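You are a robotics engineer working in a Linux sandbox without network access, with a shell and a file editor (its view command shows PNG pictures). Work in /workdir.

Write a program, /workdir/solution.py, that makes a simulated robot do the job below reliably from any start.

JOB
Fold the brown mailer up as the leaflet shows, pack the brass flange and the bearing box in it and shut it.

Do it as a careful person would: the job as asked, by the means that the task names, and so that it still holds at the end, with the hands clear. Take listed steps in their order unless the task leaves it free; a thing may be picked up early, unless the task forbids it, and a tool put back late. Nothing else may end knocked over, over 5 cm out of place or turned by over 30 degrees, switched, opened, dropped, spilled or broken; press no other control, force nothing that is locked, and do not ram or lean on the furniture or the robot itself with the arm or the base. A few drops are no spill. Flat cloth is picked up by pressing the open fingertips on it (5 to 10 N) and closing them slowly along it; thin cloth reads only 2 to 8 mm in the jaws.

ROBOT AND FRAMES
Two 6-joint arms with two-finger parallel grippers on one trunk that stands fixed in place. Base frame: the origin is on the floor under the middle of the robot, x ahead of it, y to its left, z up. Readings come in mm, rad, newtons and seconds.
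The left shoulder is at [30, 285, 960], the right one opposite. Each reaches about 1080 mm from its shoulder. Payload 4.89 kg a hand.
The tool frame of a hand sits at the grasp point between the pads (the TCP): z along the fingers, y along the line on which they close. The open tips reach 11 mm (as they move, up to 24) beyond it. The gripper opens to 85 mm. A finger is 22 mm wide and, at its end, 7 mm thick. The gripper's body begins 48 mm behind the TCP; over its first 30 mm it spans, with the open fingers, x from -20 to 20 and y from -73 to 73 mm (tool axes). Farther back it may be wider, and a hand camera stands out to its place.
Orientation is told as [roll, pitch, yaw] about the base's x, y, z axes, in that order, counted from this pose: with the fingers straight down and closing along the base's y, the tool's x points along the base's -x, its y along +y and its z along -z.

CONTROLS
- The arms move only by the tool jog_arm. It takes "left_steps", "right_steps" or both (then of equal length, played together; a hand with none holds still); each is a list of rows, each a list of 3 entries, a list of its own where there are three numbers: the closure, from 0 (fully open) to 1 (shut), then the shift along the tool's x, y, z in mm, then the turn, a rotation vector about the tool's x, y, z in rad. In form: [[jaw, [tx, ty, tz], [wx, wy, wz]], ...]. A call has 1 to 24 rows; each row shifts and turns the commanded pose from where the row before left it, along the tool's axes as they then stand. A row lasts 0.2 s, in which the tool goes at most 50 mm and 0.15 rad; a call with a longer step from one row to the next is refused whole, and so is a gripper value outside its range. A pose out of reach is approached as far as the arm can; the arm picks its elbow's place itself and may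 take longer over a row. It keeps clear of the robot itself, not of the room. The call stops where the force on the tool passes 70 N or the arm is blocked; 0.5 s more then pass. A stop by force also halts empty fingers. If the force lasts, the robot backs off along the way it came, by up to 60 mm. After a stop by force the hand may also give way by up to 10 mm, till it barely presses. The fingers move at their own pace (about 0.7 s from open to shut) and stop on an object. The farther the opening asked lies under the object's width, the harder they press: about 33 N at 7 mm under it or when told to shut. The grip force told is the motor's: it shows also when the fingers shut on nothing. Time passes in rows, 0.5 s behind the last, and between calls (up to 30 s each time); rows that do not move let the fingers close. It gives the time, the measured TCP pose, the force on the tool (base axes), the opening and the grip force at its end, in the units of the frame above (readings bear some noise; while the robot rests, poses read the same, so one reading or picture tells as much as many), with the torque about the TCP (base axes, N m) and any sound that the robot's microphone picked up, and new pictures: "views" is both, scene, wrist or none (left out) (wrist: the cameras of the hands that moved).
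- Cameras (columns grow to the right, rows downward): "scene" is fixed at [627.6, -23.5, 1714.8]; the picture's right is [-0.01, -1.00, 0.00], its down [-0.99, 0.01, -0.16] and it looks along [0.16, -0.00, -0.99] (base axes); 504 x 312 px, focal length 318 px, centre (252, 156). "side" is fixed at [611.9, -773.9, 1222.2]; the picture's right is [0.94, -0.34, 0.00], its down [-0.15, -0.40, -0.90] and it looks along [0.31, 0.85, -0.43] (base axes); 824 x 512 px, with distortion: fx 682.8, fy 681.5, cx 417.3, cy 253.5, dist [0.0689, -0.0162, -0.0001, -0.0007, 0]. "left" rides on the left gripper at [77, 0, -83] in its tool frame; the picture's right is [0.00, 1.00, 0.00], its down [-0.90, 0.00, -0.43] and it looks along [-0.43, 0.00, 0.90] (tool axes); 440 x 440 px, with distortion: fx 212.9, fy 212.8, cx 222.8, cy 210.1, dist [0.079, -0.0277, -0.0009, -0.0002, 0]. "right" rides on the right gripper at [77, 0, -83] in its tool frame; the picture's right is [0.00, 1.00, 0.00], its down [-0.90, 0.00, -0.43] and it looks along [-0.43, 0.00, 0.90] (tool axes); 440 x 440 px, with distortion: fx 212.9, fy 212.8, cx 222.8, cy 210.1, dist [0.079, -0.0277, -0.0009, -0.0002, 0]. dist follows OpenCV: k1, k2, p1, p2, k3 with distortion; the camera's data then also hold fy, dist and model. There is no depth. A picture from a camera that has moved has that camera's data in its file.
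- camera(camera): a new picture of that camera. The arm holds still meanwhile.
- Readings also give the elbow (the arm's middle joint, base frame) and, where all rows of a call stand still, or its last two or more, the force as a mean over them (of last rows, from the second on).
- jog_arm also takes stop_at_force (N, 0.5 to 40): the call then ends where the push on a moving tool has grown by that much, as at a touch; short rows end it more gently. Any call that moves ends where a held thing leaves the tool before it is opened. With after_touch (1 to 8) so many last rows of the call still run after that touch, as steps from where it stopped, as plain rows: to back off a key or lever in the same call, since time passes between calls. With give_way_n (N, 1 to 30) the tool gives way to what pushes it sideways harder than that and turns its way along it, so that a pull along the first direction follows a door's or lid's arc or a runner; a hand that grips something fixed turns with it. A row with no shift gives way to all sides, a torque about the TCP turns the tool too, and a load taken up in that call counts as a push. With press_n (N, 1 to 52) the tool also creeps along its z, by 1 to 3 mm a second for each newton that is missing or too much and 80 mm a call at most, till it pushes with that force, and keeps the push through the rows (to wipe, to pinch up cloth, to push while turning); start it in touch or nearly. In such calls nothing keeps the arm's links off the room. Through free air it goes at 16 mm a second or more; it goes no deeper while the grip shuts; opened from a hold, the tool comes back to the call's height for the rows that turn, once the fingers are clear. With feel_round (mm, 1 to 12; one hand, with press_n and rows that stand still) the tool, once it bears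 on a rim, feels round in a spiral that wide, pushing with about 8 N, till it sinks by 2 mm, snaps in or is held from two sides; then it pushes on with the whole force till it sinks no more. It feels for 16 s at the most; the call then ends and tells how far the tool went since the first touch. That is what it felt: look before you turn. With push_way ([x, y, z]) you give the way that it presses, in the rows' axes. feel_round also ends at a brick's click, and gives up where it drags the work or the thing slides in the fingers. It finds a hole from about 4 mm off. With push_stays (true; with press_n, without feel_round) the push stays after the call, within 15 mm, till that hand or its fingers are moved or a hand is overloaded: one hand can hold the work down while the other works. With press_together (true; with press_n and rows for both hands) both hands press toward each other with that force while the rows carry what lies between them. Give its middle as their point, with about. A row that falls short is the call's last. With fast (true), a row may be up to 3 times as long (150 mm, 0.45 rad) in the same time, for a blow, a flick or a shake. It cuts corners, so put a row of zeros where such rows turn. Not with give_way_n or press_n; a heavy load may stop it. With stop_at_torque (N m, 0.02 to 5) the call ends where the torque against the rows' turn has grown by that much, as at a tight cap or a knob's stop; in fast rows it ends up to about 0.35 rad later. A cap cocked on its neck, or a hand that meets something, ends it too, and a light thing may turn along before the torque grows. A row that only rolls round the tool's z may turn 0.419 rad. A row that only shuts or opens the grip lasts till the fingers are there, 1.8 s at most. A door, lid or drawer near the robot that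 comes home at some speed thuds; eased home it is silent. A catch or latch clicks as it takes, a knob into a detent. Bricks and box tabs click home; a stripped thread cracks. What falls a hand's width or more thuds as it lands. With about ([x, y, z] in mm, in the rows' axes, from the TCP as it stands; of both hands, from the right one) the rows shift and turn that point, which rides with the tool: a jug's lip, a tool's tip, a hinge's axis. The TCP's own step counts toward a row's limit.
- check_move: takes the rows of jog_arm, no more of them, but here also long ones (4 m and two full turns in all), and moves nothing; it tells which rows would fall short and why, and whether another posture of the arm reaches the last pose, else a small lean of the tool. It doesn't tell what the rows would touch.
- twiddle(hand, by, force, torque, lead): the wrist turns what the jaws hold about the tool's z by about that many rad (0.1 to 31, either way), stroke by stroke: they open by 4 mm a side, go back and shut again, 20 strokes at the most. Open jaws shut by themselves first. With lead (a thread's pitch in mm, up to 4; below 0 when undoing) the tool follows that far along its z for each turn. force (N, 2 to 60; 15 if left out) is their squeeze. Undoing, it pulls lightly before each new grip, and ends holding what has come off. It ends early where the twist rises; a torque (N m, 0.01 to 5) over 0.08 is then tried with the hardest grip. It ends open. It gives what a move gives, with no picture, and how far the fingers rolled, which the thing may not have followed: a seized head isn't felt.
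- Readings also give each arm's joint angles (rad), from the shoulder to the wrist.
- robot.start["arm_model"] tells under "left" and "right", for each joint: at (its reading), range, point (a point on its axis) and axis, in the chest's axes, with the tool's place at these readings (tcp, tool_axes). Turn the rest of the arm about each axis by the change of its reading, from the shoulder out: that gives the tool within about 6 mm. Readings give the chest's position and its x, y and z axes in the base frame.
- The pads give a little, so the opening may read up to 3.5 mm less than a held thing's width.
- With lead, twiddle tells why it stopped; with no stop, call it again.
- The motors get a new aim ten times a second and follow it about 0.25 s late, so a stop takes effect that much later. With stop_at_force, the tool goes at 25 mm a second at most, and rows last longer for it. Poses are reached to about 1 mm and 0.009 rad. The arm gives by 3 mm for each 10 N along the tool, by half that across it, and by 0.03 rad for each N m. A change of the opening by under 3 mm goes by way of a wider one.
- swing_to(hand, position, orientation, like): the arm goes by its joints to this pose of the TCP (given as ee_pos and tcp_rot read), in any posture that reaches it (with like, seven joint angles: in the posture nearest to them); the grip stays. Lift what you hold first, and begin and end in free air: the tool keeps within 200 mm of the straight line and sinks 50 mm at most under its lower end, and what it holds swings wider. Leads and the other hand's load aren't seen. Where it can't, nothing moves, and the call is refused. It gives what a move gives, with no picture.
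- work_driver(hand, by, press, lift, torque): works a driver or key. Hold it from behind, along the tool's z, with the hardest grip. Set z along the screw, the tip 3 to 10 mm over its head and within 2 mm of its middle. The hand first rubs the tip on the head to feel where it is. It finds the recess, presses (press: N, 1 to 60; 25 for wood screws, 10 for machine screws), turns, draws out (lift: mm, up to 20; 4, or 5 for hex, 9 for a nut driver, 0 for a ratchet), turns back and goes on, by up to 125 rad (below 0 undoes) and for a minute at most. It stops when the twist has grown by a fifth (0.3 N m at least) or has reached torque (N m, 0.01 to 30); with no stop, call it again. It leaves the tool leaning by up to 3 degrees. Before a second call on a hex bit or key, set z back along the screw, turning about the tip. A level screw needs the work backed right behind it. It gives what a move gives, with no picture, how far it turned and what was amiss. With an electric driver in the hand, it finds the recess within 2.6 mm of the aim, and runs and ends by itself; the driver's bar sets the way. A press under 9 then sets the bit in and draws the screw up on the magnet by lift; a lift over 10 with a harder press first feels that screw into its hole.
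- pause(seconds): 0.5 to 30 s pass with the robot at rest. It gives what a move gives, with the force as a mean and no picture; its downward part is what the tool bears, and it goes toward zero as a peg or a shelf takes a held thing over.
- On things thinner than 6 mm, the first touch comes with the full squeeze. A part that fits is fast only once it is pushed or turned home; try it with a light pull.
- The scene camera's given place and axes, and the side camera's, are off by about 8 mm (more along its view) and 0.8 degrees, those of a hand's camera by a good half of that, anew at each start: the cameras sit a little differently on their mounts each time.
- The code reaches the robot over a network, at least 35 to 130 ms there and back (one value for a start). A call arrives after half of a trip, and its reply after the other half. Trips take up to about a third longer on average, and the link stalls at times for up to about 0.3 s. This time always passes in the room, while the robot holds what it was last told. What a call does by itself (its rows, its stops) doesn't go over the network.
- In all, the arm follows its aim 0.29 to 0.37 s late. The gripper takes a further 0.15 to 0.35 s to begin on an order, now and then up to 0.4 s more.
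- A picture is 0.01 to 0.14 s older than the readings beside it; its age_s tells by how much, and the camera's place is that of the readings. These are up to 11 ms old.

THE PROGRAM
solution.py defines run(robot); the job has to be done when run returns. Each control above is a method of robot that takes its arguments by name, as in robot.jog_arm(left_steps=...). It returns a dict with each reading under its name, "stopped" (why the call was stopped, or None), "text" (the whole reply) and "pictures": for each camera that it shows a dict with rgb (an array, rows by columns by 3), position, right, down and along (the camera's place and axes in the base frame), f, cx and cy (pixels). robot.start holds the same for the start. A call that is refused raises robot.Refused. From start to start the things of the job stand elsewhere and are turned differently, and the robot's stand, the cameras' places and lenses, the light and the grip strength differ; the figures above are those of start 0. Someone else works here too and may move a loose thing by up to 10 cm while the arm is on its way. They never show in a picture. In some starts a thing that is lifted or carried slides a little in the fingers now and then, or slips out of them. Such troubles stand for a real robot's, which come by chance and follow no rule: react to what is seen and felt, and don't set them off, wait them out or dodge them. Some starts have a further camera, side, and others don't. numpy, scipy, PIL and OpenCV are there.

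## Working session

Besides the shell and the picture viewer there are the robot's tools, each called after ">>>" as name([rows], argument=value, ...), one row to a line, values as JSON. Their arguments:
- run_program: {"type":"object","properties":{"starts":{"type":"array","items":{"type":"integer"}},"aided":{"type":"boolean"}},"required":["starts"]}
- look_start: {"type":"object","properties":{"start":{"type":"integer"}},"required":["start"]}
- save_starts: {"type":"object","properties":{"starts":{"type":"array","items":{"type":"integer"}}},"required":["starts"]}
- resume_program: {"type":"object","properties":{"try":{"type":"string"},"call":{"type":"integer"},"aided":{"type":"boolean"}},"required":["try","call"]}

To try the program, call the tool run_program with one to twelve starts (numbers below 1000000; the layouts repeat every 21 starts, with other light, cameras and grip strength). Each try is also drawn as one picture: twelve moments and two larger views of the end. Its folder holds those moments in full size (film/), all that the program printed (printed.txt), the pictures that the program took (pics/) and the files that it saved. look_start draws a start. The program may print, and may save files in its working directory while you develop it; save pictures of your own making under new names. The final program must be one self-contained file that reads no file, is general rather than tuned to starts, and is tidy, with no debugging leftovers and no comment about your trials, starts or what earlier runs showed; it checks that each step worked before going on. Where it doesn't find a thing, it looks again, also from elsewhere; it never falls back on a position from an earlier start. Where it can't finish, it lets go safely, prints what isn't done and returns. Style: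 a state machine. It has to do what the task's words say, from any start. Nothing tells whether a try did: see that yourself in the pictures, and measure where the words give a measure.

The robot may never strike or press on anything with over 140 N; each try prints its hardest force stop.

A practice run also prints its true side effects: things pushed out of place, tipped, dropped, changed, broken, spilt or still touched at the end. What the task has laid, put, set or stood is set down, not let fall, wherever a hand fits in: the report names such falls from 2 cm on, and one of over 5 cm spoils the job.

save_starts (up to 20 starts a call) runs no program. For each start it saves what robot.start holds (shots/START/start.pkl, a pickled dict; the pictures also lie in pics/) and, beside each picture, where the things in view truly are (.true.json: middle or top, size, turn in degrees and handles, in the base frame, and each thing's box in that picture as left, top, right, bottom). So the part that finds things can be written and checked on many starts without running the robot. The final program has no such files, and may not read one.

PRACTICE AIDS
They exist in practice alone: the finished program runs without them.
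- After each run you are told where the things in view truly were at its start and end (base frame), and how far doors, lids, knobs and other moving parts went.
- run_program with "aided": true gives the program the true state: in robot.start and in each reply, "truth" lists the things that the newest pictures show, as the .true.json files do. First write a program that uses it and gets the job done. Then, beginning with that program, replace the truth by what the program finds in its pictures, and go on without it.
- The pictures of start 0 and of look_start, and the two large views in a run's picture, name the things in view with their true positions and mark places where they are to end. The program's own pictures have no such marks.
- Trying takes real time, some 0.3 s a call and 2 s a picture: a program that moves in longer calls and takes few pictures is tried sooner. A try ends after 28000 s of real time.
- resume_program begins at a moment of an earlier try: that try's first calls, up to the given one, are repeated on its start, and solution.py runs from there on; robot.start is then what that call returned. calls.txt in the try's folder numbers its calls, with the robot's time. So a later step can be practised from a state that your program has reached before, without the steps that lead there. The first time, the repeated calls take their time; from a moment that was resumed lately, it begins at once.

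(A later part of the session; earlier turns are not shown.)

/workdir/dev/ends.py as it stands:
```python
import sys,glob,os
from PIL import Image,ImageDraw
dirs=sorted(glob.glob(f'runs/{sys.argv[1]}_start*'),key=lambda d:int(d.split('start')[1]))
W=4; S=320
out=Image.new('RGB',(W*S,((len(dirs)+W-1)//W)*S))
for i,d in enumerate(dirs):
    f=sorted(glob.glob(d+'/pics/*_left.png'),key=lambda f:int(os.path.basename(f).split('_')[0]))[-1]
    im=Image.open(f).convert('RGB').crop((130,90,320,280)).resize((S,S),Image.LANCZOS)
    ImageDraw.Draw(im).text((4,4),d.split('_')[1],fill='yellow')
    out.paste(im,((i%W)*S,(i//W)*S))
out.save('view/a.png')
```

>>> run_program(starts=[7001,7002,7003,7004,7005,7006,7007,7008,7009,7010,7011])

```text
start 7001: the program ran to its end; ended at 755 s after 415 calls; force stops 0; side effects: none; picture: runs/067_start7001/film.png
truly, at the start (base frame, mm): brown mailer middle [761.0, -11.0, 741.0], turned -74.0 degrees; brass flange middle [670.0, -281.0, 748.0], turned 34.0 degrees; brown mailer inside top [765.0, -9.0, 743.0], turned -74.0 degrees; bearing box middle [901.0, 258.0, 749.0], turned 98.0 degrees; brown mailer left inner wall middle [710.0, 165.0, 741.0], turned to 0.0 degrees (shut 90.0, open 0.0); brown mailer left wall top middle [719.0, 134.0, 741.0], turned to 0.0 degrees (shut 90.0, open 0.0); brown mailer left front ear middle [652.0, 70.0, 741.0], turned to -0.0 degrees (shut 90.0, open 0.0); brown mailer left outer wall middle [728.0, 103.0, 741.0], turned to -0.0 degrees (shut 90.0, open 0.0); brown mailer left back ear middle [810.0, 117.0, 741.0], turned to 0.0 degrees (shut 90.0, open 0.0); brown mailer right front ear middle [713.0, -138.0, 741.0], turned to -0.0 degrees (shut 90.0, open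 0.0); brown mailer right inner wall middle [813.0, -186.0, 741.0], turned to 0.0 degrees (shut 90.0, open 0.0); brown mailer right wall top middle [804.0, -155.0, 741.0], turned to 0.0 degrees (shut 90.0, open 0.0); brown mailer right outer wall middle [795.0, -124.0, 741.0], turned to -0.0 degrees (shut 90.0, open 0.0); brown mailer front wall middle [682.0, -34.0, 741.0], turned to 0.0 degrees (shut 90.0, open 0.0); brown mailer left lid wing middle [893.0, 131.0, 741.0], turned to 0.0 degrees (shut 90.0, open 0.0); brown mailer back wall middle [842.0, 13.0, 741.0], turned to -0.0 degrees (shut 90.0, open 0.0)
truly, at the end (base frame, mm): brown mailer middle [668.0, -31.0, 741.0], turned -90.0 degrees; brass flange middle [665.0, -58.0, 751.0], turned 20.0 degrees; brown mailer inside top [672.0, -31.0, 743.0], turned -90.0 degrees; bearing box middle [664.0, 9.0, 752.0], turned 91.0 degrees; brown mailer right wall top middle [668.0, -116.0, 800.0], turned to 91.5 degrees (shut 90.0, open 0.0); brown mailer right front ear middle [637.0, -116.0, 770.0], turned to 89.5 degrees (shut 90.0, open 0.0); brown mailer right outer wall middle [668.0, -119.0, 771.0], turned to 89.5 degrees (shut 90.0, open 0.0); brown mailer right inner wall middle [668.0, -112.0, 771.0], turned to 87.8 degrees (shut 90.0, open 0.0); brown mailer right lid wing middle [668.0, -107.0, 777.0], turned to 91.5 degrees (shut 90.0, open 0.0); brown mailer right back ear middle [697.0, -116.0, 769.0], turned to 89.5 degrees (shut 90.0, open 0.0); brown mailer left wall top middle [668.0, 54.0, 801.0], turned to 90.0 degrees (shut 90.0, open 0.0); brown mailer left front ear middle [637.0, 54.0, 770.0], turned to 89.5 degrees (shut 90.0, open 0.0); brown mailer left outer wall middle [668.0,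 58.0, 771.0], turned to 89.5 degrees (shut 90.0, open 0.0); brown mailer front wall middle [613.0, -31.0, 771.0], turned to 88.9 degrees (shut 90.0, open 0.0); brown mailer left inner wall middle [668.0, 51.0, 772.0], turned to 89.3 degrees (shut 90.0, open 0.0); brown mailer tuck flap middle [616.0, -31.0, 770.0], turned to 88.4 degrees (shut 90.0, open 0.0)
truly, parts that move: brown mailer left inner wall turns from 90 (shut) to 0 (open) degrees: 0 at the start, 0 to 109.4 on the way, 89.3 at the end; brown mailer left wall top turns from 90 (shut) to 0 (open) degrees: 0 at the start, 0 to 95.7 on the way, 90 at the end; brown mailer left front ear turns from 90 (shut) to 0 (open) degrees: -0 at the start, -45.1 to 144.7 on the way, 89.5 at the end; brown mailer left outer wall turns from 90 (shut) to 0 (open) degrees: -0 at the start, -2 to 90.3 on the way, 89.5 at the end; brown mailer left back ear turns from 90 (shut) to 0 (open) degrees: 0 at the start, -27.8 to 141.2 on the way, 89.5 at the end; brown mailer right front ear turns from 90 (shut) to 0 (open) degrees: -0 at the start, -45.1 to 145.2 on the way, 89.5 at the end; brown mailer right inner wall turns from 90 (shut) to 0 (open) degrees: 0 at the start, 0 to 109.2 on the way, 87.8 at the end; brown mailer right wall top turns from 90 (shut) to 0 (open) degrees: 0 at the start, -0.2 to 93.7 on the way, 91.5 at the end
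The mailer is folded, packed and shut.

start 7002: the program ran to its end; ended at 854 s after 436 calls; force stops 0; side effects: none; picture: runs/067_start7002/film.png
truly, at the start (base frame, mm): brown mailer middle [796.0, 144.0, 741.0], turned -83.0 degrees; brass flange middle [908.0, -208.0, 748.0], turned -27.0 degrees; brown mailer inside top [800.0, 144.0, 743.0], turned -83.0 degrees; bearing box middle [903.0, 314.0, 749.0], turned -121.0 degrees; brown mailer left front ear middle [701.0, 241.0, 741.0], turned to -0.0 degrees (shut 90.0, open 0.0); brown mailer left inner wall middle [773.0, 325.0, 741.0], turned to 0.0 degrees (shut 90.0, open 0.0); brown mailer left wall top middle [777.0, 293.0, 741.0], turned to 0.0 degrees (shut 90.0, open 0.0); brown mailer left outer wall middle [781.0, 261.0, 741.0], turned to -0.0 degrees (shut 90.0, open 0.0); brown mailer front wall middle [714.0, 133.0, 741.0], turned to 0.0 degrees (shut 90.0, open 0.0); brown mailer right front ear middle [729.0, 25.0, 741.0], turned to -0.0 degrees (shut 90.0, open 0.0); brown mailer right inner wall middle [820.0, -38.0, 741.0], turned to 0.0 degrees (shut 90.0, open 0.0); brown mailer right wall top middle [816.0, -6.0, 741.0], turned to 0.0 degrees (shut 90.0, open 0.0); brown mailer right outer wall middle [812.0, 27.0, 741.0], turned to -0.0 degrees (shut 90.0, open 0.0)
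truly, at the end (base frame, mm): brown mailer middle [768.0, -27.0, 741.0], turned -90.0 degrees; brass flange middle [770.0, -54.0, 751.0], turned -38.0 degrees; brown mailer inside top [772.0, -27.0, 743.0], turned -90.0 degrees; bearing box middle [767.0, 11.0, 752.0], turned -89.0 degrees; brown mailer right front ear middle [737.0, -112.0, 770.0], turned to 89.5 degrees (shut 90.0, open 0.0); brown mailer right wall top middle [768.0, -112.0, 801.0], turned to 87.5 degrees (shut 90.0, open 0.0); brown mailer right outer wall middle [768.0, -115.0, 771.0], turned to 89.5 degrees (shut 90.0, open 0.0); brown mailer right inner wall middle [768.0, -108.0, 772.0], turned to 91.8 degrees (shut 90.0, open 0.0); brown mailer right lid wing middle [769.0, -102.0, 777.0], turned to 94.3 degrees (shut 90.0, open 0.0); brown mailer left front ear middle [737.0, 58.0, 770.0], turned to 89.5 degrees (shut 90.0, open 0.0); brown mailer left wall top middle [768.0, 58.0, 801.0], turned to 87.5 degrees (shut 90.0, open 0.0); brown mailer right back ear middle [797.0, -112.0, 769.0], turned to 89.5 degrees (shut 90.0, open 0.0); brown mailer front wall middle [713.0, -27.0, 771.0], turned to 89.1 degrees (shut 90.0, open 0.0); brown mailer tuck flap middle [716.0, -27.0, 770.0], turned to 88.4 degrees (shut 90.0, open 0.0); brown mailer left outer wall middle [768.0, 62.0, 771.0], turned to 89.5 degrees (shut 90.0, open 0.0); brown mailer left inner wall middle [768.0, 55.0, 772.0], turned to 91.8 degrees (shut 90.0, open 0.0)
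truly, parts that move: brown mailer left front ear turns from 90 (shut) to 0 (open) degrees: -0 at the start, -29.1 to 143 on the way, 89.5 at the end; brown mailer left inner wall turns from 90 (shut) to 0 (open) degrees: 0 at the start, 0 to 109.9 on the way, 91.8 at the end; brown mailer left wall top turns from 90 (shut) to 0 (open) degrees: 0 at the start, 0 to 98.6 on the way, 87.5 at the end; brown mailer left outer wall turns from 90 (shut) to 0 (open) degrees: -0 at the start, -1.9 to 90.4 on the way, 89.5 at the end; brown mailer front wall turns from 90 (shut) to 0 (open) degrees: 0 at the start, -0.1 to 147.3 on the way, 89.1 at the end; brown mailer right front ear turns from 90 (shut) to 0 (open) degrees: -0 at the start, -29.1 to 144.4 on the way, 89.5 at the end; brown mailer right inner wall turns from 90 (shut) to 0 (open) degrees: 0 at the start, 0 to 108.9 on the way, 91.8 at the end; brown mailer right wall top turns from 90 (shut) to 0 (open) degrees: 0 at the start, -0.1 to 98 on the way, 87.5 at the end
The mailer is folded, packed and shut.

start 7003: the program ran to its end; ended at 799 s after 428 calls; force stops 0; side effects: none; picture: runs/067_start7003/film.png
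truly, at the start (base frame, mm): brown mailer middle [794.0, 44.0, 741.0], turned -180.0 degrees; brass flange middle [700.0, -276.0, 748.0], turned 26.0 degrees; brown mailer inside top [794.0, 40.0, 743.0], turned -180.0 degrees; bearing box middle [904.0, 351.0, 749.0], turned -171.0 degrees; brown mailer tuck flap middle [794.0, -200.0, 741.0], turned to -0.0 degrees (shut 90.0, open 0.0); brown mailer right lid wing middle [696.0, -122.0, 741.0], turned to 0.0 degrees (shut 90.0, open 0.0); brown mailer lid middle [794.0, -122.0, 741.0], turned to -0.0 degrees (shut 90.0, open 0.0); brown mailer right back ear middle [686.0, -39.0, 741.0], turned to 0.0 degrees (shut 90.0, open 0.0); brown mailer back wall middle [794.0, -40.0, 741.0], turned to -0.0 degrees (shut 90.0, open 0.0); brown mailer left lid wing middle [893.0, -122.0, 741.0], turned to 0.0 degrees (shut 90.0, open 0.0); brown mailer right wall top middle [643.0, 44.0, 741.0], turned to -0.0 degrees (shut 90.0, open 0.0)
truly, at the end (base frame, mm): brown mailer middle [717.0, -27.0, 741.0], turned -89.0 degrees; brass flange middle [720.0, -53.0, 751.0], turned 17.0 degrees; brown mailer inside top [721.0, -27.0, 743.0], turned -89.0 degrees; bearing box middle [713.0, 12.0, 752.0], turned -177.0 degrees; brown mailer right front ear middle [688.0, -112.0, 770.0], turned to 89.5 degrees (shut 90.0, open 0.0); brown mailer right wall top middle [719.0, -112.0, 801.0], turned to 88.5 degrees (shut 90.0, open 0.0); brown mailer right outer wall middle [719.0, -115.0, 771.0], turned to 89.5 degrees (shut 90.0, open 0.0); brown mailer right inner wall middle [719.0, -108.0, 772.0], turned to 90.8 degrees (shut 90.0, open 0.0); brown mailer right lid wing middle [720.0, -103.0, 777.0], turned to 92.3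 degrees (shut 90.0, open 0.0); brown mailer right back ear middle [749.0, -111.0, 769.0], turned to 89.5 degrees (shut 90.0, open 0.0); brown mailer left front ear middle [685.0, 58.0, 770.0], turned to 89.5 degrees (shut 90.0, open 0.0); brown mailer left wall top middle [715.0, 59.0, 801.0], turned to 88.9 degrees (shut 90.0, open 0.0); brown mailer left outer wall middle [715.0, 62.0, 771.0], turned to 89.5 degrees (shut 90.0, open 0.0); brown mailer front wall middle [663.0, -28.0, 771.0], turned to 89.1 degrees (shut 90.0, open 0.0); brown mailer tuck flap middle [666.0, -28.0, 770.0], turned to 88.4 degrees (shut 90.0, open 0.0); brown mailer left inner wall middle [716.0, 55.0, 772.0], turned to 90.4 degrees (shut 90.0, open 0.0)
truly, parts that move: brown mailer tuck flap turns from 90 (shut) to 0 (open) degrees: -0 at the start, -0.3 to 115.9 on the way, 88.4 at the end; brown mailer right lid wing turns from 90 (shut) to 0 (open) degrees: 0 at the start, 0 to 163.7 on the way, 92.3 at the end; brown mailer lid turns from 90 (shut) to 0 (open) degrees: -0 at the start, -0.9 to 91.2 on the way, 91.2 at the end; brown mailer right back ear turns from 90 (shut) to 0 (open) degrees: 0 at the start, -27.1 to 142.5 on the way, 89.5 at the end; brown mailer back wall turns from 90 (shut) to 0 (open) degrees: -0 at the start, -0 to 147.7 on the way, 91.3 at the end; brown mailer left lid wing turns from 90 (shut) to 0 (open) degrees: 0 at the start, -0.2 to 163.6 on the way, 91.5 at the end; brown mailer right wall top turns from 90 (shut) to 0 (open) degrees: -0 at the start, -0 to 94.8 on the way, 88.5 at the end; brown mailer right front ear turns from 90 (shut) to 0 (open) degrees: -0 at the start, -33 to 143.9 on the way, 89.5 at the end
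pack: the brass flange is not in the jaws
The mailer is folded, packed and shut.

start 7004: the program ran to its end; ended at 806 s after 427 calls; force stops 0; side effects: none; picture: runs/067_start7004/film.png
truly, at the start (base frame, mm): brown mailer middle [842.0, 162.0, 741.0], turned 132.0 degrees; brass flange middle [772.0, -263.0, 748.0], turned -179.0 degrees; brown mailer inside top [839.0, 160.0, 743.0], turned 132.0 degrees; bearing box middle [766.0, 397.0, 749.0], turned 29.0 degrees; brown mailer tuck flap middle [660.0, 1.0, 741.0], turned to -0.0 degrees (shut 90.0, open 0.0); brown mailer lid middle [719.0, 52.0, 741.0], turned to -0.0 degrees (shut 90.0, open 0.0); brown mailer right lid wing middle [653.0, 126.0, 741.0], turned to 0.0 degrees (shut 90.0, open 0.0); brown mailer left lid wing middle [784.0, -22.0, 741.0], turned to 0.0 degrees (shut 90.0, open 0.0); brown mailer right inner wall middle [721.0, 299.0, 741.0], turned to 0.0 degrees (shut 90.0, open 0.0); brown mailer back wall middle [780.0, 107.0, 741.0], turned to -0.0 degrees (shut 90.0, open 0.0); brown mailer right back ear middle [709.0, 189.0, 741.0], turned to 0.0 degrees (shut 90.0, open 0.0); brown mailer left back ear middle [853.0, 26.0, 741.0], turned to 0.0 degrees (shut 90.0, open 0.0); brown mailer right wall top middle [742.0, 275.0, 741.0], turned to 0.0 degrees (shut 90.0, open 0.0); brown mailer right outer wall middle [764.0, 250.0, 741.0], turned to -0.0 degrees (shut 90.0, open 0.0)
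truly, at the end (base frame, mm): brown mailer middle [767.0, -28.0, 741.0], turned -90.0 degrees; brass flange middle [768.0, -53.0, 751.0], turned 167.0 degrees; brown mailer inside top [771.0, -28.0, 743.0], turned -90.0 degrees; bearing box middle [764.0, 11.0, 752.0], turned 1.0 degrees; brown mailer right front ear middle [736.0, -113.0, 770.0], turned to 89.5 degrees (shut 90.0, open 0.0); brown mailer right wall top middle [767.0, -113.0, 801.0], turned to 88.6 degrees (shut 90.0, open 0.0); brown mailer right outer wall middle [767.0, -116.0, 771.0], turned to 89.5 degrees (shut 90.0, open 0.0); brown mailer right inner wall middle [767.0, -109.0, 772.0], turned to 90.8 degrees (shut 90.0, open 0.0); brown mailer right lid wing middle [767.0, -104.0, 777.0], turned to 92.5 degrees (shut 90.0, open 0.0); brown mailer left front ear middle [737.0, 58.0, 770.0], turned to 89.5 degrees (shut 90.0, open 0.0); brown mailer right back ear middle [796.0, -113.0, 769.0], turned to 89.5 degrees (shut 90.0, open 0.0); brown mailer left wall top middle [768.0, 58.0, 801.0], turned to 89.1 degrees (shut 90.0, open 0.0); brown mailer front wall middle [713.0, -27.0, 771.0], turned to 89.1 degrees (shut 90.0, open 0.0); brown mailer tuck flap middle [716.0, -27.0, 770.0], turned to 88.4 degrees (shut 90.0, open 0.0); brown mailer left outer wall middle [768.0, 61.0, 771.0], turned to 89.5 degrees (shut 90.0, open 0.0); brown mailer left inner wall middle [768.0, 54.0, 772.0], turned to 90.3 degrees (shut 90.0, open 0.0)
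truly, parts that move: brown mailer tuck flap turns from 90 (shut) to 0 (open) degrees: -0 at the start, -0.1 to 115.2 on the way, 88.4 at the end; brown mailer lid turns from 90 (shut) to 0 (open) degrees: -0 at the start, -2.3 to 91.2 on the way, 91.2 at the end; brown mailer right lid wing turns from 90 (shut) to 0 (open) degrees: 0 at the start, -0.3 to 167.9 on the way, 92.5 at the end; brown mailer left lid wing turns from 90 (shut) to 0 (open) degrees: 0 at the start, -2.2 to 172 on the way, 94 at the end; brown mailer right inner wall turns from 90 (shut) to 0 (open) degrees: 0 at the start, 0 to 109.7 on the way, 90.8 at the end; brown mailer back wall turns from 90 (shut) to 0 (open) degrees: -0 at the start, -0.1 to 148.3 on the way, 91.3 at the end; brown mailer right back ear turns from 90 (shut) to 0 (open) degrees: 0 at the start, -27.8 to 142.7 on the way, 89.5 at the end; brown mailer left back ear turns from 90 (shut) to 0 (open) degrees: 0 at the start, -27.8 to 140 on the way, 89.5 at the end
The mailer is folded, packed and shut.

start 7005: the program ran to its end; ended at 786 s after 413 calls; force stops 0; side effects: none; picture: runs/067_start7005/film.png
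truly, at the start (base frame, mm): brown mailer middle [804.0, 152.0, 741.0], turned -143.0 degrees; brass flange middle [694.0, -120.0, 748.0], turned 162.0 degrees; brown mailer inside top [807.0, 149.0, 743.0], turned -143.0 degrees; bearing box middle [745.0, 466.0, 749.0], turned -107.0 degrees; brown mailer right inner wall middle [658.0, 41.0, 741.0], turned to 0.0 degrees (shut 90.0, open 0.0); brown mailer right wall top middle [684.0, 61.0, 741.0], turned to 0.0 degrees (shut 90.0, open 0.0); brown mailer right back ear middle [767.0, 21.0, 741.0], turned to 0.0 degrees (shut 90.0, open 0.0); brown mailer right outer wall middle [710.0, 81.0, 741.0], turned to -0.0 degrees (shut 90.0, open 0.0); brown mailer right lid wing middle [826.0, -40.0, 741.0], turned to 0.0 degrees (shut 90.0, open 0.0); brown mailer right front ear middle [668.0, 152.0, 741.0], turned to -0.0 degrees (shut 90.0, open 0.0); brown mailer back wall middle [855.0, 85.0, 741.0], turned to -0.0 degrees (shut 90.0, open 0.0); brown mailer lid middle [904.0, 20.0, 741.0], turned to -0.0 degrees (shut 90.0, open 0.0); brown mailer front wall middle [754.0, 218.0, 741.0], turned to 0.0 degrees (shut 90.0, open 0.0); brown mailer tuck flap middle [951.0, -43.0, 741.0], turned to -0.0 degrees (shut 90.0, open 0.0)
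truly, at the end (base frame, mm): brown mailer middle [667.0, -31.0, 741.0], turned -89.0 degrees; brass flange middle [665.0, -59.0, 751.0], turned 148.0 degrees; brown mailer inside top [671.0, -31.0, 743.0], turned -89.0 degrees; bearing box middle [665.0, 8.0, 752.0], turned -87.0 degrees; brown mailer right wall top middle [669.0, -116.0, 800.0], turned to 90.7 degrees (shut 90.0, open 0.0); brown mailer right front ear middle [638.0, -116.0, 770.0], turned to 89.5 degrees (shut 90.0, open 0.0); brown mailer right outer wall middle [669.0, -119.0, 771.0], turned to 89.5 degrees (shut 90.0, open 0.0); brown mailer right inner wall middle [669.0, -112.0, 771.0], turned to 88.6 degrees (shut 90.0, open 0.0); brown mailer right lid wing middle [669.0, -107.0, 777.0], turned to 90.6 degrees (shut 90.0, open 0.0); brown mailer right back ear middle [698.0, -115.0, 769.0], turned to 89.5 degrees (shut 90.0, open 0.0); brown mailer left wall top middle [666.0, 55.0, 800.0], turned to 90.5 degrees (shut 90.0, open 0.0); brown mailer left front ear middle [635.0, 54.0, 770.0], turned to 89.5 degrees (shut 90.0, open 0.0); brown mailer left outer wall middle [666.0, 58.0, 771.0], turned to 89.5 degrees (shut 90.0, open 0.0); brown mailer front wall middle [613.0, -32.0, 771.0], turned to 88.8 degrees (shut 90.0, open 0.0); brown mailer tuck flap middle [616.0, -32.0, 770.0], turned to 88.5 degrees (shut 90.0, open 0.0); brown mailer left inner wall middle [666.0, 51.0, 771.0], turned to 88.8 degrees (shut 90.0, open 0.0)
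truly, parts that move: brown mailer right inner wall turns from 90 (shut) to 0 (open) degrees: 0 at the start, 0 to 110.5 on the way, 88.6 at the end; brown mailer right wall top turns from 90 (shut) to 0 (open) degrees: 0 at the start, 0 to 93.6 on the way, 90.7 at the end; brown mailer right back ear turns from 90 (shut) to 0 (open) degrees: 0 at the start, -27.2 to 142.7 on the way, 89.5 at the end; brown mailer right outer wall turns from 90 (shut) to 0 (open) degrees: -0 at the start, -2 to 90.3 on the way, 89.5 at the end; brown mailer right lid wing turns from 90 (shut) to 0 (open) degrees: 0 at the start, 0 to 163.6 on the way, 90.6 at the end; brown mailer right front ear turns from 90 (shut) to 0 (open) degrees: -0 at the start, -28.2 to 141.1 on the way, 89.5 at the end; brown mailer back wall turns from 90 (shut) to 0 (open) degrees: -0 at the start, -0 to 147.7 on the way, 91.3 at the end; brown mailer lid turns from 90 (shut) to 0 (open) degrees: -0 at the start, -2.2 to 91.2 on the way, 91.1 at the end
The mailer is folded, packed and shut.

start 7006: the program ran to its end; ended at 828 s after 450 calls; force stops 0; side effects: none; picture: runs/067_start7006/film.png
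truly, at the start (base frame, mm): brown mailer middle [687.0, 60.0, 741.0], turned -86.0 degrees; brass flange middle [866.0, -221.0, 748.0], turned 64.0 degrees; brown mailer inside top [691.0, 61.0, 743.0], turned -86.0 degrees; bearing box middle [841.0, 238.0, 749.0], turned -12.0 degrees; brown mailer right inner wall middle [701.0, -122.0, 741.0], turned to 0.0 degrees (shut 90.0, open 0.0); brown mailer right wall top middle [698.0, -90.0, 741.0], turned to 0.0 degrees (shut 90.0, open 0.0); brown mailer right outer wall middle [696.0, -57.0, 741.0], turned to -0.0 degrees (shut 90.0, open 0.0); brown mailer right front ear middle [613.0, -54.0, 741.0], turned to -0.0 degrees (shut 90.0, open 0.0); brown mailer right back ear middle [777.0, -42.0, 741.0], turned to 0.0 degrees (shut 90.0, open 0.0); brown mailer left front ear middle [597.0, 163.0, 741.0], turned to -0.0 degrees (shut 90.0, open 0.0); brown mailer left inner wall middle [674.0, 243.0, 741.0], turned to 0.0 degrees (shut 90.0, open 0.0); brown mailer left wall top middle [676.0, 211.0, 741.0], turned to 0.0 degrees (shut 90.0, open 0.0); brown mailer left outer wall middle [679.0, 178.0, 741.0], turned to -0.0 degrees (shut 90.0, open 0.0); brown mailer right lid wing middle [860.0, -26.0, 741.0], turned to 0.0 degrees (shut 90.0, open 0.0); brown mailer front wall middle [604.0, 54.0, 741.0], turned to 0.0 degrees (shut 90.0, open 0.0); brown mailer left back ear middle [761.0, 175.0, 741.0], turned to 0.0 degrees (shut 90.0, open 0.0)
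truly, at the end (base frame, mm): brown mailer middle [668.0, -28.0, 741.0], turned -90.0 degrees; brass flange middle [666.0, -56.0, 751.0], turned 44.0 degrees; brown mailer inside top [672.0, -28.0, 743.0], turned -90.0 degrees; bearing box middle [667.0, 8.0, 752.0], turned 2.0 degrees; brown mailer right wall top middle [668.0, -114.0, 801.0], turned to 88.4 degrees (shut 90.0, open 0.0); brown mailer right front ear middle [638.0, -114.0, 770.0], turned to 89.5 degrees (shut 90.0, open 0.0); brown mailer right outer wall middle [668.0, -117.0, 771.0], turned to 89.5 degrees (shut 90.0, open 0.0); brown mailer right inner wall middle [668.0, -110.0, 772.0], turned to 90.9 degrees (shut 90.0, open 0.0); brown mailer right lid wing middle [669.0, -105.0, 777.0], turned to 92.1 degrees (shut 90.0, open 0.0); brown mailer right back ear middle [698.0, -113.0, 769.0], turned to 89.5 degrees (shut 90.0, open 0.0); brown mailer left wall top middle [667.0, 57.0, 801.0], turned to 88.6 degrees (shut 90.0, open 0.0); brown mailer left front ear middle [637.0, 57.0, 770.0], turned to 89.5 degrees (shut 90.0, open 0.0); brown mailer left outer wall middle [667.0, 60.0, 771.0], turned to 89.5 degrees (shut 90.0, open 0.0); brown mailer left inner wall middle [667.0, 53.0, 772.0], turned to 90.7 degrees (shut 90.0, open 0.0); brown mailer left lid wing middle [668.0, 48.0, 777.0], turned to 92.2 degrees (shut 90.0, open 0.0); brown mailer front wall middle [613.0, -29.0, 771.0], turned to 89.1 degrees (shut 90.0, open 0.0)
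truly, parts that move: brown mailer right inner wall turns from 90 (shut) to 0 (open) degrees: 0 at the start, 0 to 109.1 on the way, 90.9 at the end; brown mailer right wall top turns from 90 (shut) to 0 (open) degrees: 0 at the start, 0 to 95.9 on the way, 88.4 at the end; brown mailer right outer wall turns from 90 (shut) to 0 (open) degrees: -0 at the start, -0.1 to 90.4 on the way, 89.5 at the end; brown mailer right front ear turns from 90 (shut) to 0 (open) degrees: -0 at the start, -29.1 to 142.5 on the way, 89.5 at the end; brown mailer right back ear turns from 90 (shut) to 0 (open) degrees: 0 at the start, -28 to 142 on the way, 89.5 at the end; brown mailer left front ear turns from 90 (shut) to 0 (open) degrees: -0 at the start, -29.1 to 144.4 on the way, 89.5 at the end; brown mailer left inner wall turns from 90 (shut) to 0 (open) degrees: 0 at the start, 0 to 108.7 on the way, 90.7 at the end; brown mailer left wall top turns from 90 (shut) to 0 (open) degrees: 0 at the start, 0 to 96.6 on the way, 88.6 at the end
pack: the brass flange is not in the jaws
The mailer is folded, packed and shut.

start 7007: the program ran to its end; ended at 848 s after 460 calls; force stops 0; side effects: none; picture: runs/067_start7007/film.png
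truly, at the start (base frame, mm): brown mailer middle [733.0, -41.0, 741.0], turned -78.0 degrees; brass flange middle [691.0, -246.0, 748.0], turned 73.0 degrees; brown mailer inside top [737.0, -40.0, 743.0], turned -78.0 degrees; bearing box middle [713.0, 321.0, 749.0], turned 34.0 degrees; brown mailer right front ear middle [676.0, -165.0, 741.0], turned to -0.0 degrees (shut 90.0, open 0.0); brown mailer right inner wall middle [772.0, -220.0, 741.0], turned to 0.0 degrees (shut 90.0, open 0.0); brown mailer right wall top middle [765.0, -188.0, 741.0], turned to 0.0 degrees (shut 90.0, open 0.0); brown mailer right outer wall middle [758.0, -156.0, 741.0], turned to -0.0 degrees (shut 90.0, open 0.0); brown mailer front wall middle [652.0, -59.0, 741.0], turned to 0.0 degrees (shut 90.0, open 0.0); brown mailer right back ear middle [836.0, -130.0, 741.0], turned to 0.0 degrees (shut 90.0, open 0.0); brown mailer left inner wall middle [695.0, 138.0, 741.0], turned to 0.0 degrees (shut 90.0, open 0.0); brown mailer left wall top middle [701.0, 106.0, 741.0], turned to 0.0 degrees (shut 90.0, open 0.0); brown mailer left outer wall middle [708.0, 74.0, 741.0], turned to -0.0 degrees (shut 90.0, open 0.0); brown mailer back wall middle [815.0, -23.0, 741.0], turned to -0.0 degrees (shut 90.0, open 0.0); brown mailer left front ear middle [630.0, 48.0, 741.0], turned to -0.0 degrees (shut 90.0, open 0.0); brown mailer right lid wing middle [916.0, -102.0, 741.0], turned to 0.0 degrees (shut 90.0, open 0.0)
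truly, at the end (base frame, mm): brown mailer middle [668.0, -26.0, 741.0], turned -91.0 degrees; brass flange middle [669.0, -54.0, 751.0], turned 64.0 degrees; brown mailer inside top [672.0, -26.0, 743.0], turned -91.0 degrees; bearing box middle [665.0, 10.0, 752.0], turned 2.0 degrees; brown mailer right wall top middle [667.0, -111.0, 800.0], turned to 90.5 degrees (shut 90.0, open 0.0); brown mailer right front ear middle [636.0, -111.0, 770.0], turned to 89.5 degrees (shut 90.0, open 0.0); brown mailer right outer wall middle [667.0, -114.0, 771.0], turned to 89.5 degrees (shut 90.0, open 0.0); brown mailer right inner wall middle [667.0, -107.0, 771.0], turned to 88.8 degrees (shut 90.0, open 0.0); brown mailer right lid wing middle [668.0, -100.0, 777.0], turned to 97.1 degrees (shut 90.0, open 0.0); brown mailer right back ear middle [696.0, -111.0, 769.0], turned to 89.5 degrees (shut 90.0, open 0.0); brown mailer left wall top middle [668.0, 59.0, 801.0], turned to 90.2 degrees (shut 90.0, open 0.0); brown mailer left front ear middle [638.0, 60.0, 770.0], turned to 89.5 degrees (shut 90.0, open 0.0); brown mailer left outer wall middle [668.0, 63.0, 771.0], turned to 89.5 degrees (shut 90.0, open 0.0); brown mailer left inner wall middle [668.0, 56.0, 771.0], turned to 89.1 degrees (shut 90.0, open 0.0); brown mailer left lid wing middle [669.0, 50.0, 777.0], turned to 94.0 degrees (shut 90.0, open 0.0); brown mailer front wall middle [613.0, -25.0, 771.0], turned to 89.1 degrees (shut 90.0, open 0.0)
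truly, parts that move: brown mailer right front ear turns from 90 (shut) to 0 (open) degrees: -0 at the start, -36.4 to 143 on the way, 89.5 at the end; brown mailer right inner wall turns from 90 (shut) to 0 (open) degrees: 0 at the start, 0 to 109.8 on the way, 88.8 at the end; brown mailer right wall top turns from 90 (shut) to 0 (open) degrees: 0 at the start, -0.1 to 94.8 on the way, 90.5 at the end; brown mailer right outer wall turns from 90 (shut) to 0 (open) degrees: -0 at the start, -0 to 90.3 on the way, 89.5 at the end; brown mailer front wall turns from 90 (shut) to 0 (open) degrees: 0 at the start, -0.1 to 149 on the way, 89.1 at the end; brown mailer right back ear turns from 90 (shut) to 0 (open) degrees: 0 at the start, -26.4 to 142.6 on the way, 89.5 at the end; brown mailer left inner wall turns from 90 (shut) to 0 (open) degrees: 0 at the start, 0 to 109.7 on the way, 89.1 at the end; brown mailer left wall top turns from 90 (shut) to 0 (open) degrees: 0 at the start, 0 to 96.9 on the way, 90.2 at the end
clear_table: the brass flange is not in the jaws
pack: stopped in row 3 (right hand): the held thing left the tool; the commanded pose is now the measured one
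The mailer is folded, packed and shut.

start 7008: the program ran to its end; ended at 748 s after 406 calls; force stops 0; side effects: none; picture: runs/067_start7008/film.png
truly, at the start (base frame, mm): brown mailer middle [822.0, -24.0, 741.0], turned 34.0 degrees; brass flange middle [965.0, -266.0, 748.0], turned -52.0 degrees; brown mailer inside top [820.0, -21.0, 743.0], turned 34.0 degrees; bearing box middle [941.0, 232.0, 749.0], turned 75.0 degrees; brown mailer tuck flap middle [687.0, 179.0, 741.0], turned to -0.0 degrees (shut 90.0, open 0.0); brown mailer right lid wing middle [812.0, 169.0, 741.0], turned to 0.0 degrees (shut 90.0, open 0.0); brown mailer lid middle [730.0, 114.0, 741.0], turned to -0.0 degrees (shut 90.0, open 0.0); brown mailer right back ear middle [867.0, 105.0, 741.0], turned to 0.0 degrees (shut 90.0, open 0.0); brown mailer left lid wing middle [648.0, 60.0, 741.0], turned to 0.0 degrees (shut 90.0, open 0.0); brown mailer left inner wall middle [669.0, -125.0, 741.0], turned to -0.0 degrees (shut 90.0, open 0.0); brown mailer back wall middle [776.0, 46.0, 741.0], turned to -0.0 degrees (shut 90.0, open 0.0); brown mailer left wall top middle [696.0, -108.0, 741.0], turned to -0.0 degrees (shut 90.0, open 0.0); brown mailer left front ear middle [777.0, -153.0, 741.0], turned to -0.0 degrees (shut 90.0, open 0.0); folded blue shorts middle [872.0, 615.0, 764.0], turned -89.0 degrees; folded blue shorts middle [865.0, 618.0, 748.0], turned -91.0 degrees; brown mailer left outer wall middle [724.0, -89.0, 741.0], turned to -0.0 degrees (shut 90.0, open 0.0)
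truly, at the end (base frame, mm): brown mailer middle [768.0, -29.0, 741.0], turned -89.0 degrees; brass flange middle [767.0, -55.0, 751.0], turned -62.0 degrees; brown mailer inside top [772.0, -29.0, 743.0], turned -89.0 degrees; bearing box middle [766.0, 10.0, 752.0], turned 93.0 degrees; brown mailer right front ear middle [739.0, -114.0, 770.0], turned to 89.5 degrees (shut 90.0, open 0.0); brown mailer right wall top middle [769.0, -114.0, 801.0], turned to 88.9 degrees (shut 90.0, open 0.0); brown mailer right outer wall middle [769.0, -117.0, 771.0], turned to 89.5 degrees (shut 90.0, open 0.0); brown mailer right inner wall middle [769.0, -110.0, 772.0], turned to 90.4 degrees (shut 90.0, open 0.0); brown mailer right lid wing middle [770.0, -105.0, 777.0], turned to 91.8 degrees (shut 90.0, open 0.0); brown mailer left front ear middle [735.0, 56.0, 770.0], turned to 89.5 degrees (shut 90.0, open 0.0); brown mailer left wall top middle [766.0, 56.0, 801.0], turned to 90.2 degrees (shut 90.0, open 0.0); brown mailer right back ear middle [799.0, -113.0, 769.0], turned to 89.5 degrees (shut 90.0, open 0.0); brown mailer front wall middle [713.0, -30.0, 771.0], turned to 89.1 degrees (shut 90.0, open 0.0); brown mailer tuck flap middle [716.0, -30.0, 770.0], turned to 88.3 degrees (shut 90.0, open 0.0); brown mailer left outer wall middle [766.0, 60.0, 771.0], turned to 89.5 degrees (shut 90.0, open 0.0); brown mailer left inner wall middle [766.0, 53.0, 772.0], turned to 89.1 degrees (shut 90.0, open 0.0)
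truly, parts that move: brown mailer tuck flap turns from 90 (shut) to 0 (open) degrees: -0 at the start, -0 to 115.2 on the way, 88.3 at the end; brown mailer right lid wing turns from 90 (shut) to 0 (open) degrees: 0 at the start, 0 to 164.1 on the way, 91.8 at the end; brown mailer lid turns from 90 (shut) to 0 (open) degrees: -0 at the start, -2.3 to 91.2 on the way, 91.2 at the end; brown mailer right back ear turns from 90 (shut) to 0 (open) degrees: 0 at the start, -25.6 to 144.4 on the way, 89.5 at the end; brown mailer left lid wing turns from 90 (shut) to 0 (open) degrees: 0 at the start, -0.4 to 162.5 on the way, 91.2 at the end; brown mailer left inner wall turns from 90 (shut) to 0 (open) degrees: -0 at the start, -0 to 109.6 on the way, 89.1 at the end; brown mailer back wall turns from 90 (shut) to 0 (open) degrees: -0 at the start, -0 to 147.2 on the way, 91.3 at the end; brown mailer left wall top turns from 90 (shut) to 0 (open) degrees: -0 at the start, -0 to 96.8 on the way, 90.2 at the end
The mailer is folded, packed and shut.

start 7009: the program ran to its end; ended at 800 s after 415 calls; force stops 0; side effects: none; picture: runs/067_start7009/film.png
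truly, at the start (base frame, mm): brown mailer middle [803.0, 0.0, 741.0], turned 154.0 degrees; brass flange middle [641.0, -332.0, 748.0], turned 114.0 degrees; brown mailer inside top [801.0, -4.0, 743.0], turned 154.0 degrees; bearing box middle [647.0, 249.0, 749.0], turned -79.0 degrees; brown mailer right lid wing middle [642.0, -106.0, 741.0], turned to 0.0 degrees (shut 90.0, open 0.0); brown mailer tuck flap middle [696.0, -219.0, 741.0], turned to -0.0 degrees (shut 90.0, open 0.0); brown mailer right front ear middle [741.0, 121.0, 741.0], turned to -0.0 degrees (shut 90.0, open 0.0); brown mailer lid middle [731.0, -149.0, 741.0], turned to -0.0 degrees (shut 90.0, open 0.0); brown mailer right inner wall middle [638.0, 80.0, 741.0], turned to 0.0 degrees (shut 90.0, open 0.0); brown mailer right back ear middle [669.0, -27.0, 741.0], turned to 0.0 degrees (shut 90.0, open 0.0); brown mailer right wall top middle [667.0, 66.0, 741.0], turned to 0.0 degrees (shut 90.0, open 0.0); brown mailer right outer wall middle [697.0, 51.0, 741.0], turned to -0.0 degrees (shut 90.0, open 0.0); brown mailer front wall middle [839.0, 74.0, 741.0], turned to 0.0 degrees (shut 90.0, open 0.0); brown mailer back wall middle [766.0, -76.0, 741.0], turned to -0.0 degrees (shut 90.0, open 0.0); brown mailer left lid wing middle [819.0, -193.0, 741.0], turned to 0.0 degrees (shut 90.0, open 0.0)
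truly, at the end (base frame, mm): brown mailer middle [668.0, -28.0, 741.0], turned -89.0 degrees; brass flange middle [667.0, -54.0, 751.0], turned 105.0 degrees; brown mailer inside top [672.0, -28.0, 743.0], turned -89.0 degrees; bearing box middle [663.0, 10.0, 752.0], turned -88.0 degrees; brown mailer right wall top middle [670.0, -113.0, 800.0], turned to 90.7 degrees (shut 90.0, open 0.0); brown mailer right front ear middle [639.0, -113.0, 770.0], turned to 89.5 degrees (shut 90.0, open 0.0); brown mailer right outer wall middle [670.0, -116.0, 771.0], turned to 89.5 degrees (shut 90.0, open 0.0); brown mailer right inner wall middle [670.0, -109.0, 771.0], turned to 88.6 degrees (shut 90.0, open 0.0); brown mailer right lid wing middle [670.0, -103.0, 777.0], turned to 94.9 degrees (shut 90.0, open 0.0); brown mailer right back ear middle [699.0, -112.0, 769.0], turned to 89.5 degrees (shut 90.0, open 0.0); brown mailer left wall top middle [667.0, 57.0, 800.0], turned to 91.5 degrees (shut 90.0, open 0.0); brown mailer left front ear middle [636.0, 57.0, 770.0], turned to 89.5 degrees (shut 90.0, open 0.0); brown mailer left outer wall middle [667.0, 61.0, 771.0], turned to 89.5 degrees (shut 90.0, open 0.0); brown mailer left inner wall middle [667.0, 54.0, 771.0], turned to 87.8 degrees (shut 90.0, open 0.0); brown mailer front wall middle [614.0, -29.0, 771.0], turned to 89.0 degrees (shut 90.0, open 0.0); brown mailer left lid wing middle [668.0, 48.0, 777.0], turned to 93.5 degrees (shut 90.0, open 0.0)
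truly, parts that move: brown mailer right lid wing turns from 90 (shut) to 0 (open) degrees: 0 at the start, 0 to 166.8 on the way, 94.9 at the end; brown mailer tuck flap turns from 90 (shut) to 0 (open) degrees: -0 at the start, -0.1 to 118.1 on the way, 88.4 at the end; brown mailer right front ear turns from 90 (shut) to 0 (open) degrees: -0 at the start, -30.3 to 143.9 on the way, 89.5 at the end; brown mailer lid turns from 90 (shut) to 0 (open) degrees: -0 at the start, -1.9 to 91.2 on the way, 91.2 at the end; brown mailer right inner wall turns from 90 (shut) to 0 (open) degrees: 0 at the start, 0 to 109.7 on the way, 88.6 at the end; brown mailer right back ear turns from 90 (shut) to 0 (open) degrees: 0 at the start, -27.9 to 143 on the way, 89.5 at the end; brown mailer right wall top turns from 90 (shut) to 0 (open) degrees: 0 at the start, 0 to 97.9 on the way, 90.7 at the end; brown mailer right outer wall turns from 90 (shut) to 0 (open) degrees: -0 at the start, -2 to 90.4 on the way, 89.5 at the end
The mailer is folded, packed and shut.

start 7010: the program ran to its end; ended at 799 s after 439 calls; force stops 0; side effects: none; picture: runs/067_start7010/film.png
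truly, at the start (base frame, mm): brown mailer middle [803.0, -155.0, 741.0], turned 8.0 degrees; brass flange middle [779.0, -345.0, 748.0], turned 138.0 degrees; brown mailer inside top [802.0, -151.0, 743.0], turned 8.0 degrees; bearing box middle [720.0, 196.0, 749.0], turned 92.0 degrees; brown mailer left lid wing middle [682.0, -4.0, 741.0], turned to 0.0 degrees (shut 90.0, open 0.0); brown mailer tuck flap middle [768.0, 87.0, 741.0], turned to -0.0 degrees (shut 90.0, open 0.0); brown mailer lid middle [779.0, 9.0, 741.0], turned to -0.0 degrees (shut 90.0, open 0.0); brown mailer left back ear middle [683.0, -89.0, 741.0], turned to 0.0 degrees (shut 90.0, open 0.0); brown mailer left inner wall middle [621.0, -180.0, 741.0], turned to -0.0 degrees (shut 90.0, open 0.0); brown mailer left front ear middle [707.0, -251.0, 741.0], turned to -0.0 degrees (shut 90.0, open 0.0); brown mailer left wall top middle [653.0, -176.0, 741.0], turned to -0.0 degrees (shut 90.0, open 0.0); brown mailer back wall middle [791.0, -72.0, 741.0], turned to -0.0 degrees (shut 90.0, open 0.0); brown mailer left outer wall middle [686.0, -171.0, 741.0], turned to -0.0 degrees (shut 90.0, open 0.0); brown mailer right lid wing middle [877.0, 23.0, 741.0], turned to 0.0 degrees (shut 90.0, open 0.0)
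truly, at the end (base frame, mm): brown mailer middle [717.0, -28.0, 741.0], turned -90.0 degrees; brass flange middle [717.0, -55.0, 751.0], turned 138.0 degrees; brown mailer inside top [721.0, -28.0, 743.0], turned -90.0 degrees; bearing box middle [715.0, 10.0, 752.0], turned 90.0 degrees; brown mailer right front ear middle [687.0, -113.0, 770.0], turned to 89.5 degrees (shut 90.0, open 0.0); brown mailer right wall top middle [717.0, -113.0, 801.0], turned to 88.6 degrees (shut 90.0, open 0.0); brown mailer right outer wall middle [717.0, -117.0, 771.0], turned to 89.5 degrees (shut 90.0, open 0.0); brown mailer right inner wall middle [717.0, -109.0, 772.0], turned to 90.7 degrees (shut 90.0, open 0.0); brown mailer right lid wing middle [718.0, -104.0, 777.0], turned to 92.0 degrees (shut 90.0, open 0.0); brown mailer right back ear middle [747.0, -113.0, 769.0], turned to 89.5 degrees (shut 90.0, open 0.0); brown mailer left front ear middle [687.0, 57.0, 770.0], turned to 89.5 degrees (shut 90.0, open 0.0); brown mailer left wall top middle [718.0, 57.0, 801.0], turned to 87.8 degrees (shut 90.0, open 0.0); brown mailer front wall middle [663.0, -28.0, 771.0], turned to 89.1 degrees (shut 90.0, open 0.0); brown mailer left outer wall middle [718.0, 60.0, 771.0], turned to 89.5 degrees (shut 90.0, open 0.0); brown mailer tuck flap middle [666.0, -28.0, 770.0], turned to 88.4 degrees (shut 90.0, open 0.0); brown mailer left inner wall middle [718.0, 53.0, 772.0], turned to 91.5 degrees (shut 90.0, open 0.0)
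truly, parts that move: brown mailer left lid wing turns from 90 (shut) to 0 (open) degrees: 0 at the start, 0 to 165.2 on the way, 93.1 at the end; brown mailer tuck flap turns from 90 (shut) to 0 (open) degrees: -0 at the start, -0 to 116.6 on the way, 88.4 at the end; brown mailer lid turns from 90 (shut) to 0 (open) degrees: -0 at the start, -2.4 to 91.2 on the way, 91.2 at the end; brown mailer left back ear turns from 90 (shut) to 0 (open) degrees: 0 at the start, -27.8 to 142 on the way, 89.5 at the end; brown mailer left inner wall turns from 90 (shut) to 0 (open) degrees: -0 at the start, -0 to 109.6 on the way, 91.5 at the end; brown mailer left front ear turns from 90 (shut) to 0 (open) degrees: -0 at the start, -40.8 to 145.2 on the way, 89.5 at the end; brown mailer left wall top turns from 90 (shut) to 0 (open) degrees: -0 at the start, -0 to 98.5 on the way, 87.8 at the end; brown mailer back wall turns from 90 (shut) to 0 (open) degrees: -0 at the start, -0 to 148.4 on the way, 91.3 at the end
The mailer is folded, packed and shut.

start 7011: the program ran to its end; ended at 783 s after 406 calls; force stops 0; side effects: none; picture: runs/067_start7011/film.png
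truly, at the start (base frame, mm): brown mailer middle [834.0, -82.0, 741.0], turned 50.0 degrees; brass flange middle [858.0, -298.0, 748.0], turned -90.0 degrees; brown mailer inside top [831.0, -80.0, 743.0], turned 50.0 degrees; bearing box middle [862.0, 354.0, 749.0], turned -136.0 degrees; brown mailer tuck flap middle [647.0, 73.0, 741.0], turned to -0.0 degrees (shut 90.0, open 0.0); brown mailer lid middle [707.0, 23.0, 741.0], turned to -0.0 degrees (shut 90.0, open 0.0); brown mailer right lid wing middle [769.0, 100.0, 741.0], turned to 0.0 degrees (shut 90.0, open 0.0); brown mailer left lid wing middle [644.0, -52.0, 741.0], turned to 0.0 degrees (shut 90.0, open 0.0)
truly, at the end (base frame, mm): brown mailer middle [766.0, -29.0, 741.0], turned -89.0 degrees; brass flange middle [763.0, -58.0, 751.0], turned -97.0 degrees; brown mailer inside top [770.0, -29.0, 743.0], turned -89.0 degrees; bearing box middle [765.0, 7.0, 752.0], turned -87.0 degrees; brown mailer right front ear middle [736.0, -115.0, 770.0], turned to 89.5 degrees (shut 90.0, open 0.0); brown mailer right wall top middle [767.0, -114.0, 801.0], turned to 86.2 degrees (shut 90.0, open 0.0); brown mailer right outer wall middle [767.0, -118.0, 771.0], turned to 89.5 degrees (shut 90.0, open 0.0); brown mailer right inner wall middle [767.0, -110.0, 772.0], turned to 93.1 degrees (shut 90.0, open 0.0); brown mailer right lid wing middle [768.0, -105.0, 777.0], turned to 92.5 degrees (shut 90.0, open 0.0); brown mailer left front ear middle [734.0, 56.0, 770.0], turned to 89.5 degrees (shut 90.0, open 0.0); brown mailer left wall top middle [764.0, 56.0, 801.0], turned to 87.2 degrees (shut 90.0, open 0.0); brown mailer right back ear middle [797.0, -114.0, 769.0], turned to 89.5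 degrees (shut 90.0, open 0.0); brown mailer front wall middle [711.0, -30.0, 771.0], turned to 89.1 degrees (shut 90.0, open 0.0); brown mailer tuck flap middle [714.0, -30.0, 770.0], turned to 88.4 degrees (shut 90.0, open 0.0); brown mailer left outer wall middle [764.0, 59.0, 771.0], turned to 89.5 degrees (shut 90.0, open 0.0); brown mailer left inner wall middle [764.0, 52.0, 772.0], turned to 92.1 degrees (shut 90.0, open 0.0)
truly, parts that move: brown mailer tuck flap turns from 90 (shut) to 0 (open) degrees: -0 at the start, -0 to 115.8 on the way, 88.4 at the end; brown mailer lid turns from 90 (shut) to 0 (open) degrees: -0 at the start, -1.2 to 91.2 on the way, 91.2 at the end; brown mailer right lid wing turns from 90 (shut) to 0 (open) degrees: 0 at the start, -0.7 to 166.2 on the way, 92.5 at the end; brown mailer left lid wing turns from 90 (shut) to 0 (open) degrees: 0 at the start, 0 to 164.3 on the way, 93.1 at the end; brown mailer left inner wall turns from 90 (shut) to 0 (open) degrees: 0 at the start, 0 to 109.2 on the way, 92.1 at the end; brown mailer left wall top turns from 90 (shut) to 0 (open) degrees: 0 at the start, 0 to 96.7 on the way, 87.2 at the end; brown mailer left back ear turns from 90 (shut) to 0 (open) degrees: 0 at the start, -25 to 140.8 on the way, 89.5 at the end; brown mailer left outer wall turns from 90 (shut) to 0 (open) degrees: -0 at the start, -2 to 90.4 on the way, 89.5 at the end
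The mailer is folded, packed and shut.
```

```bash
cd /workdir && python3 dev/ends.py 067 && cmp solution.py dev/final_067.py && echo same && grep -nE "open\(|pickle|truth|import |start [0-9]|trial|TODO|debug" solution.py | cut -c1-140
```

```text
same
7:import math
8:import re
9:from collections import Counter, namedtuple
10:from contextlib import suppress
11:from functools import partial
13:import cv2
14:import numpy as np
15:from scipy.spatial.transform import Rotation
```

View /workdir/view/a.png

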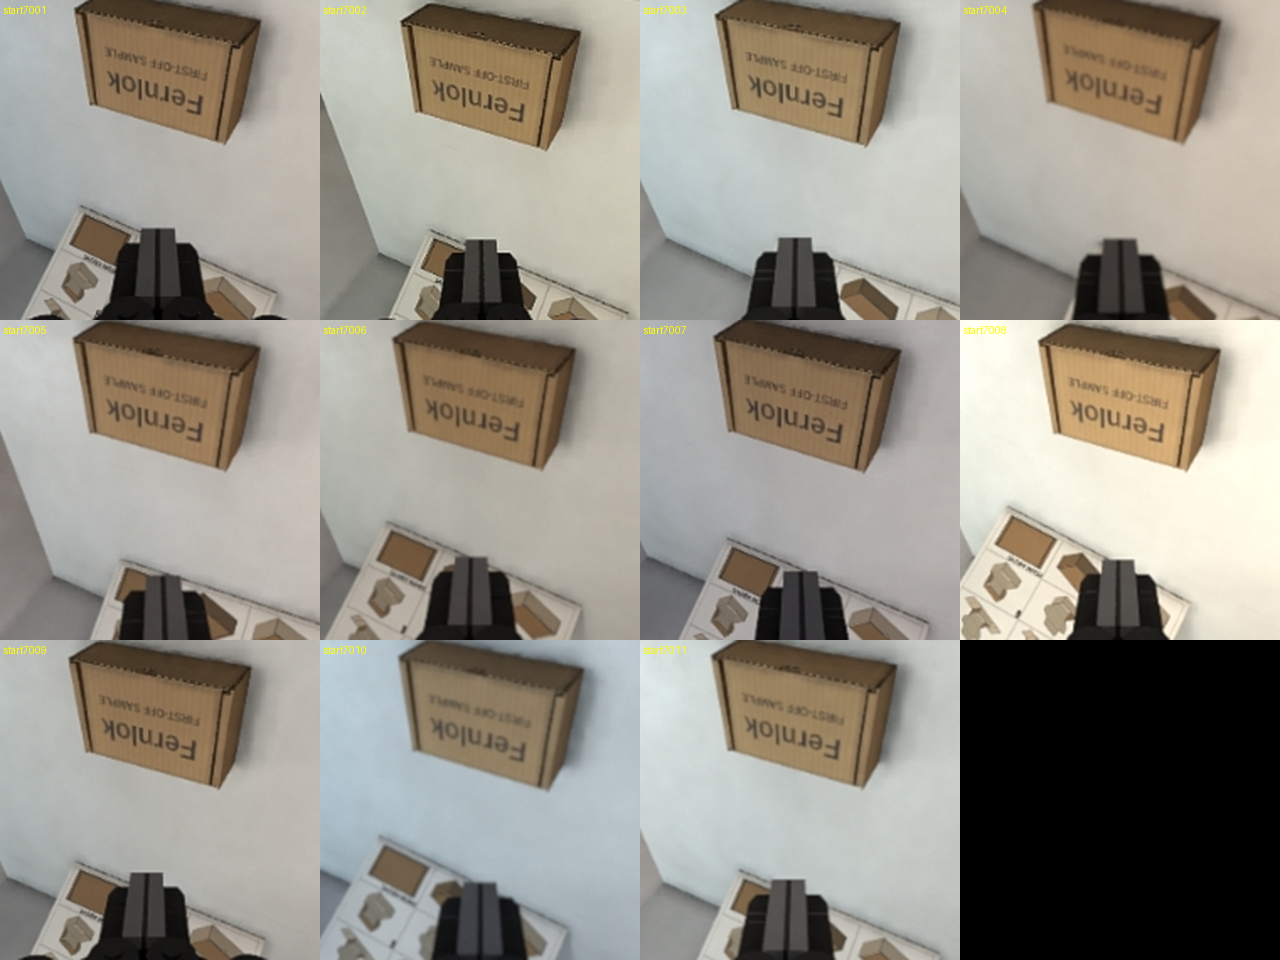

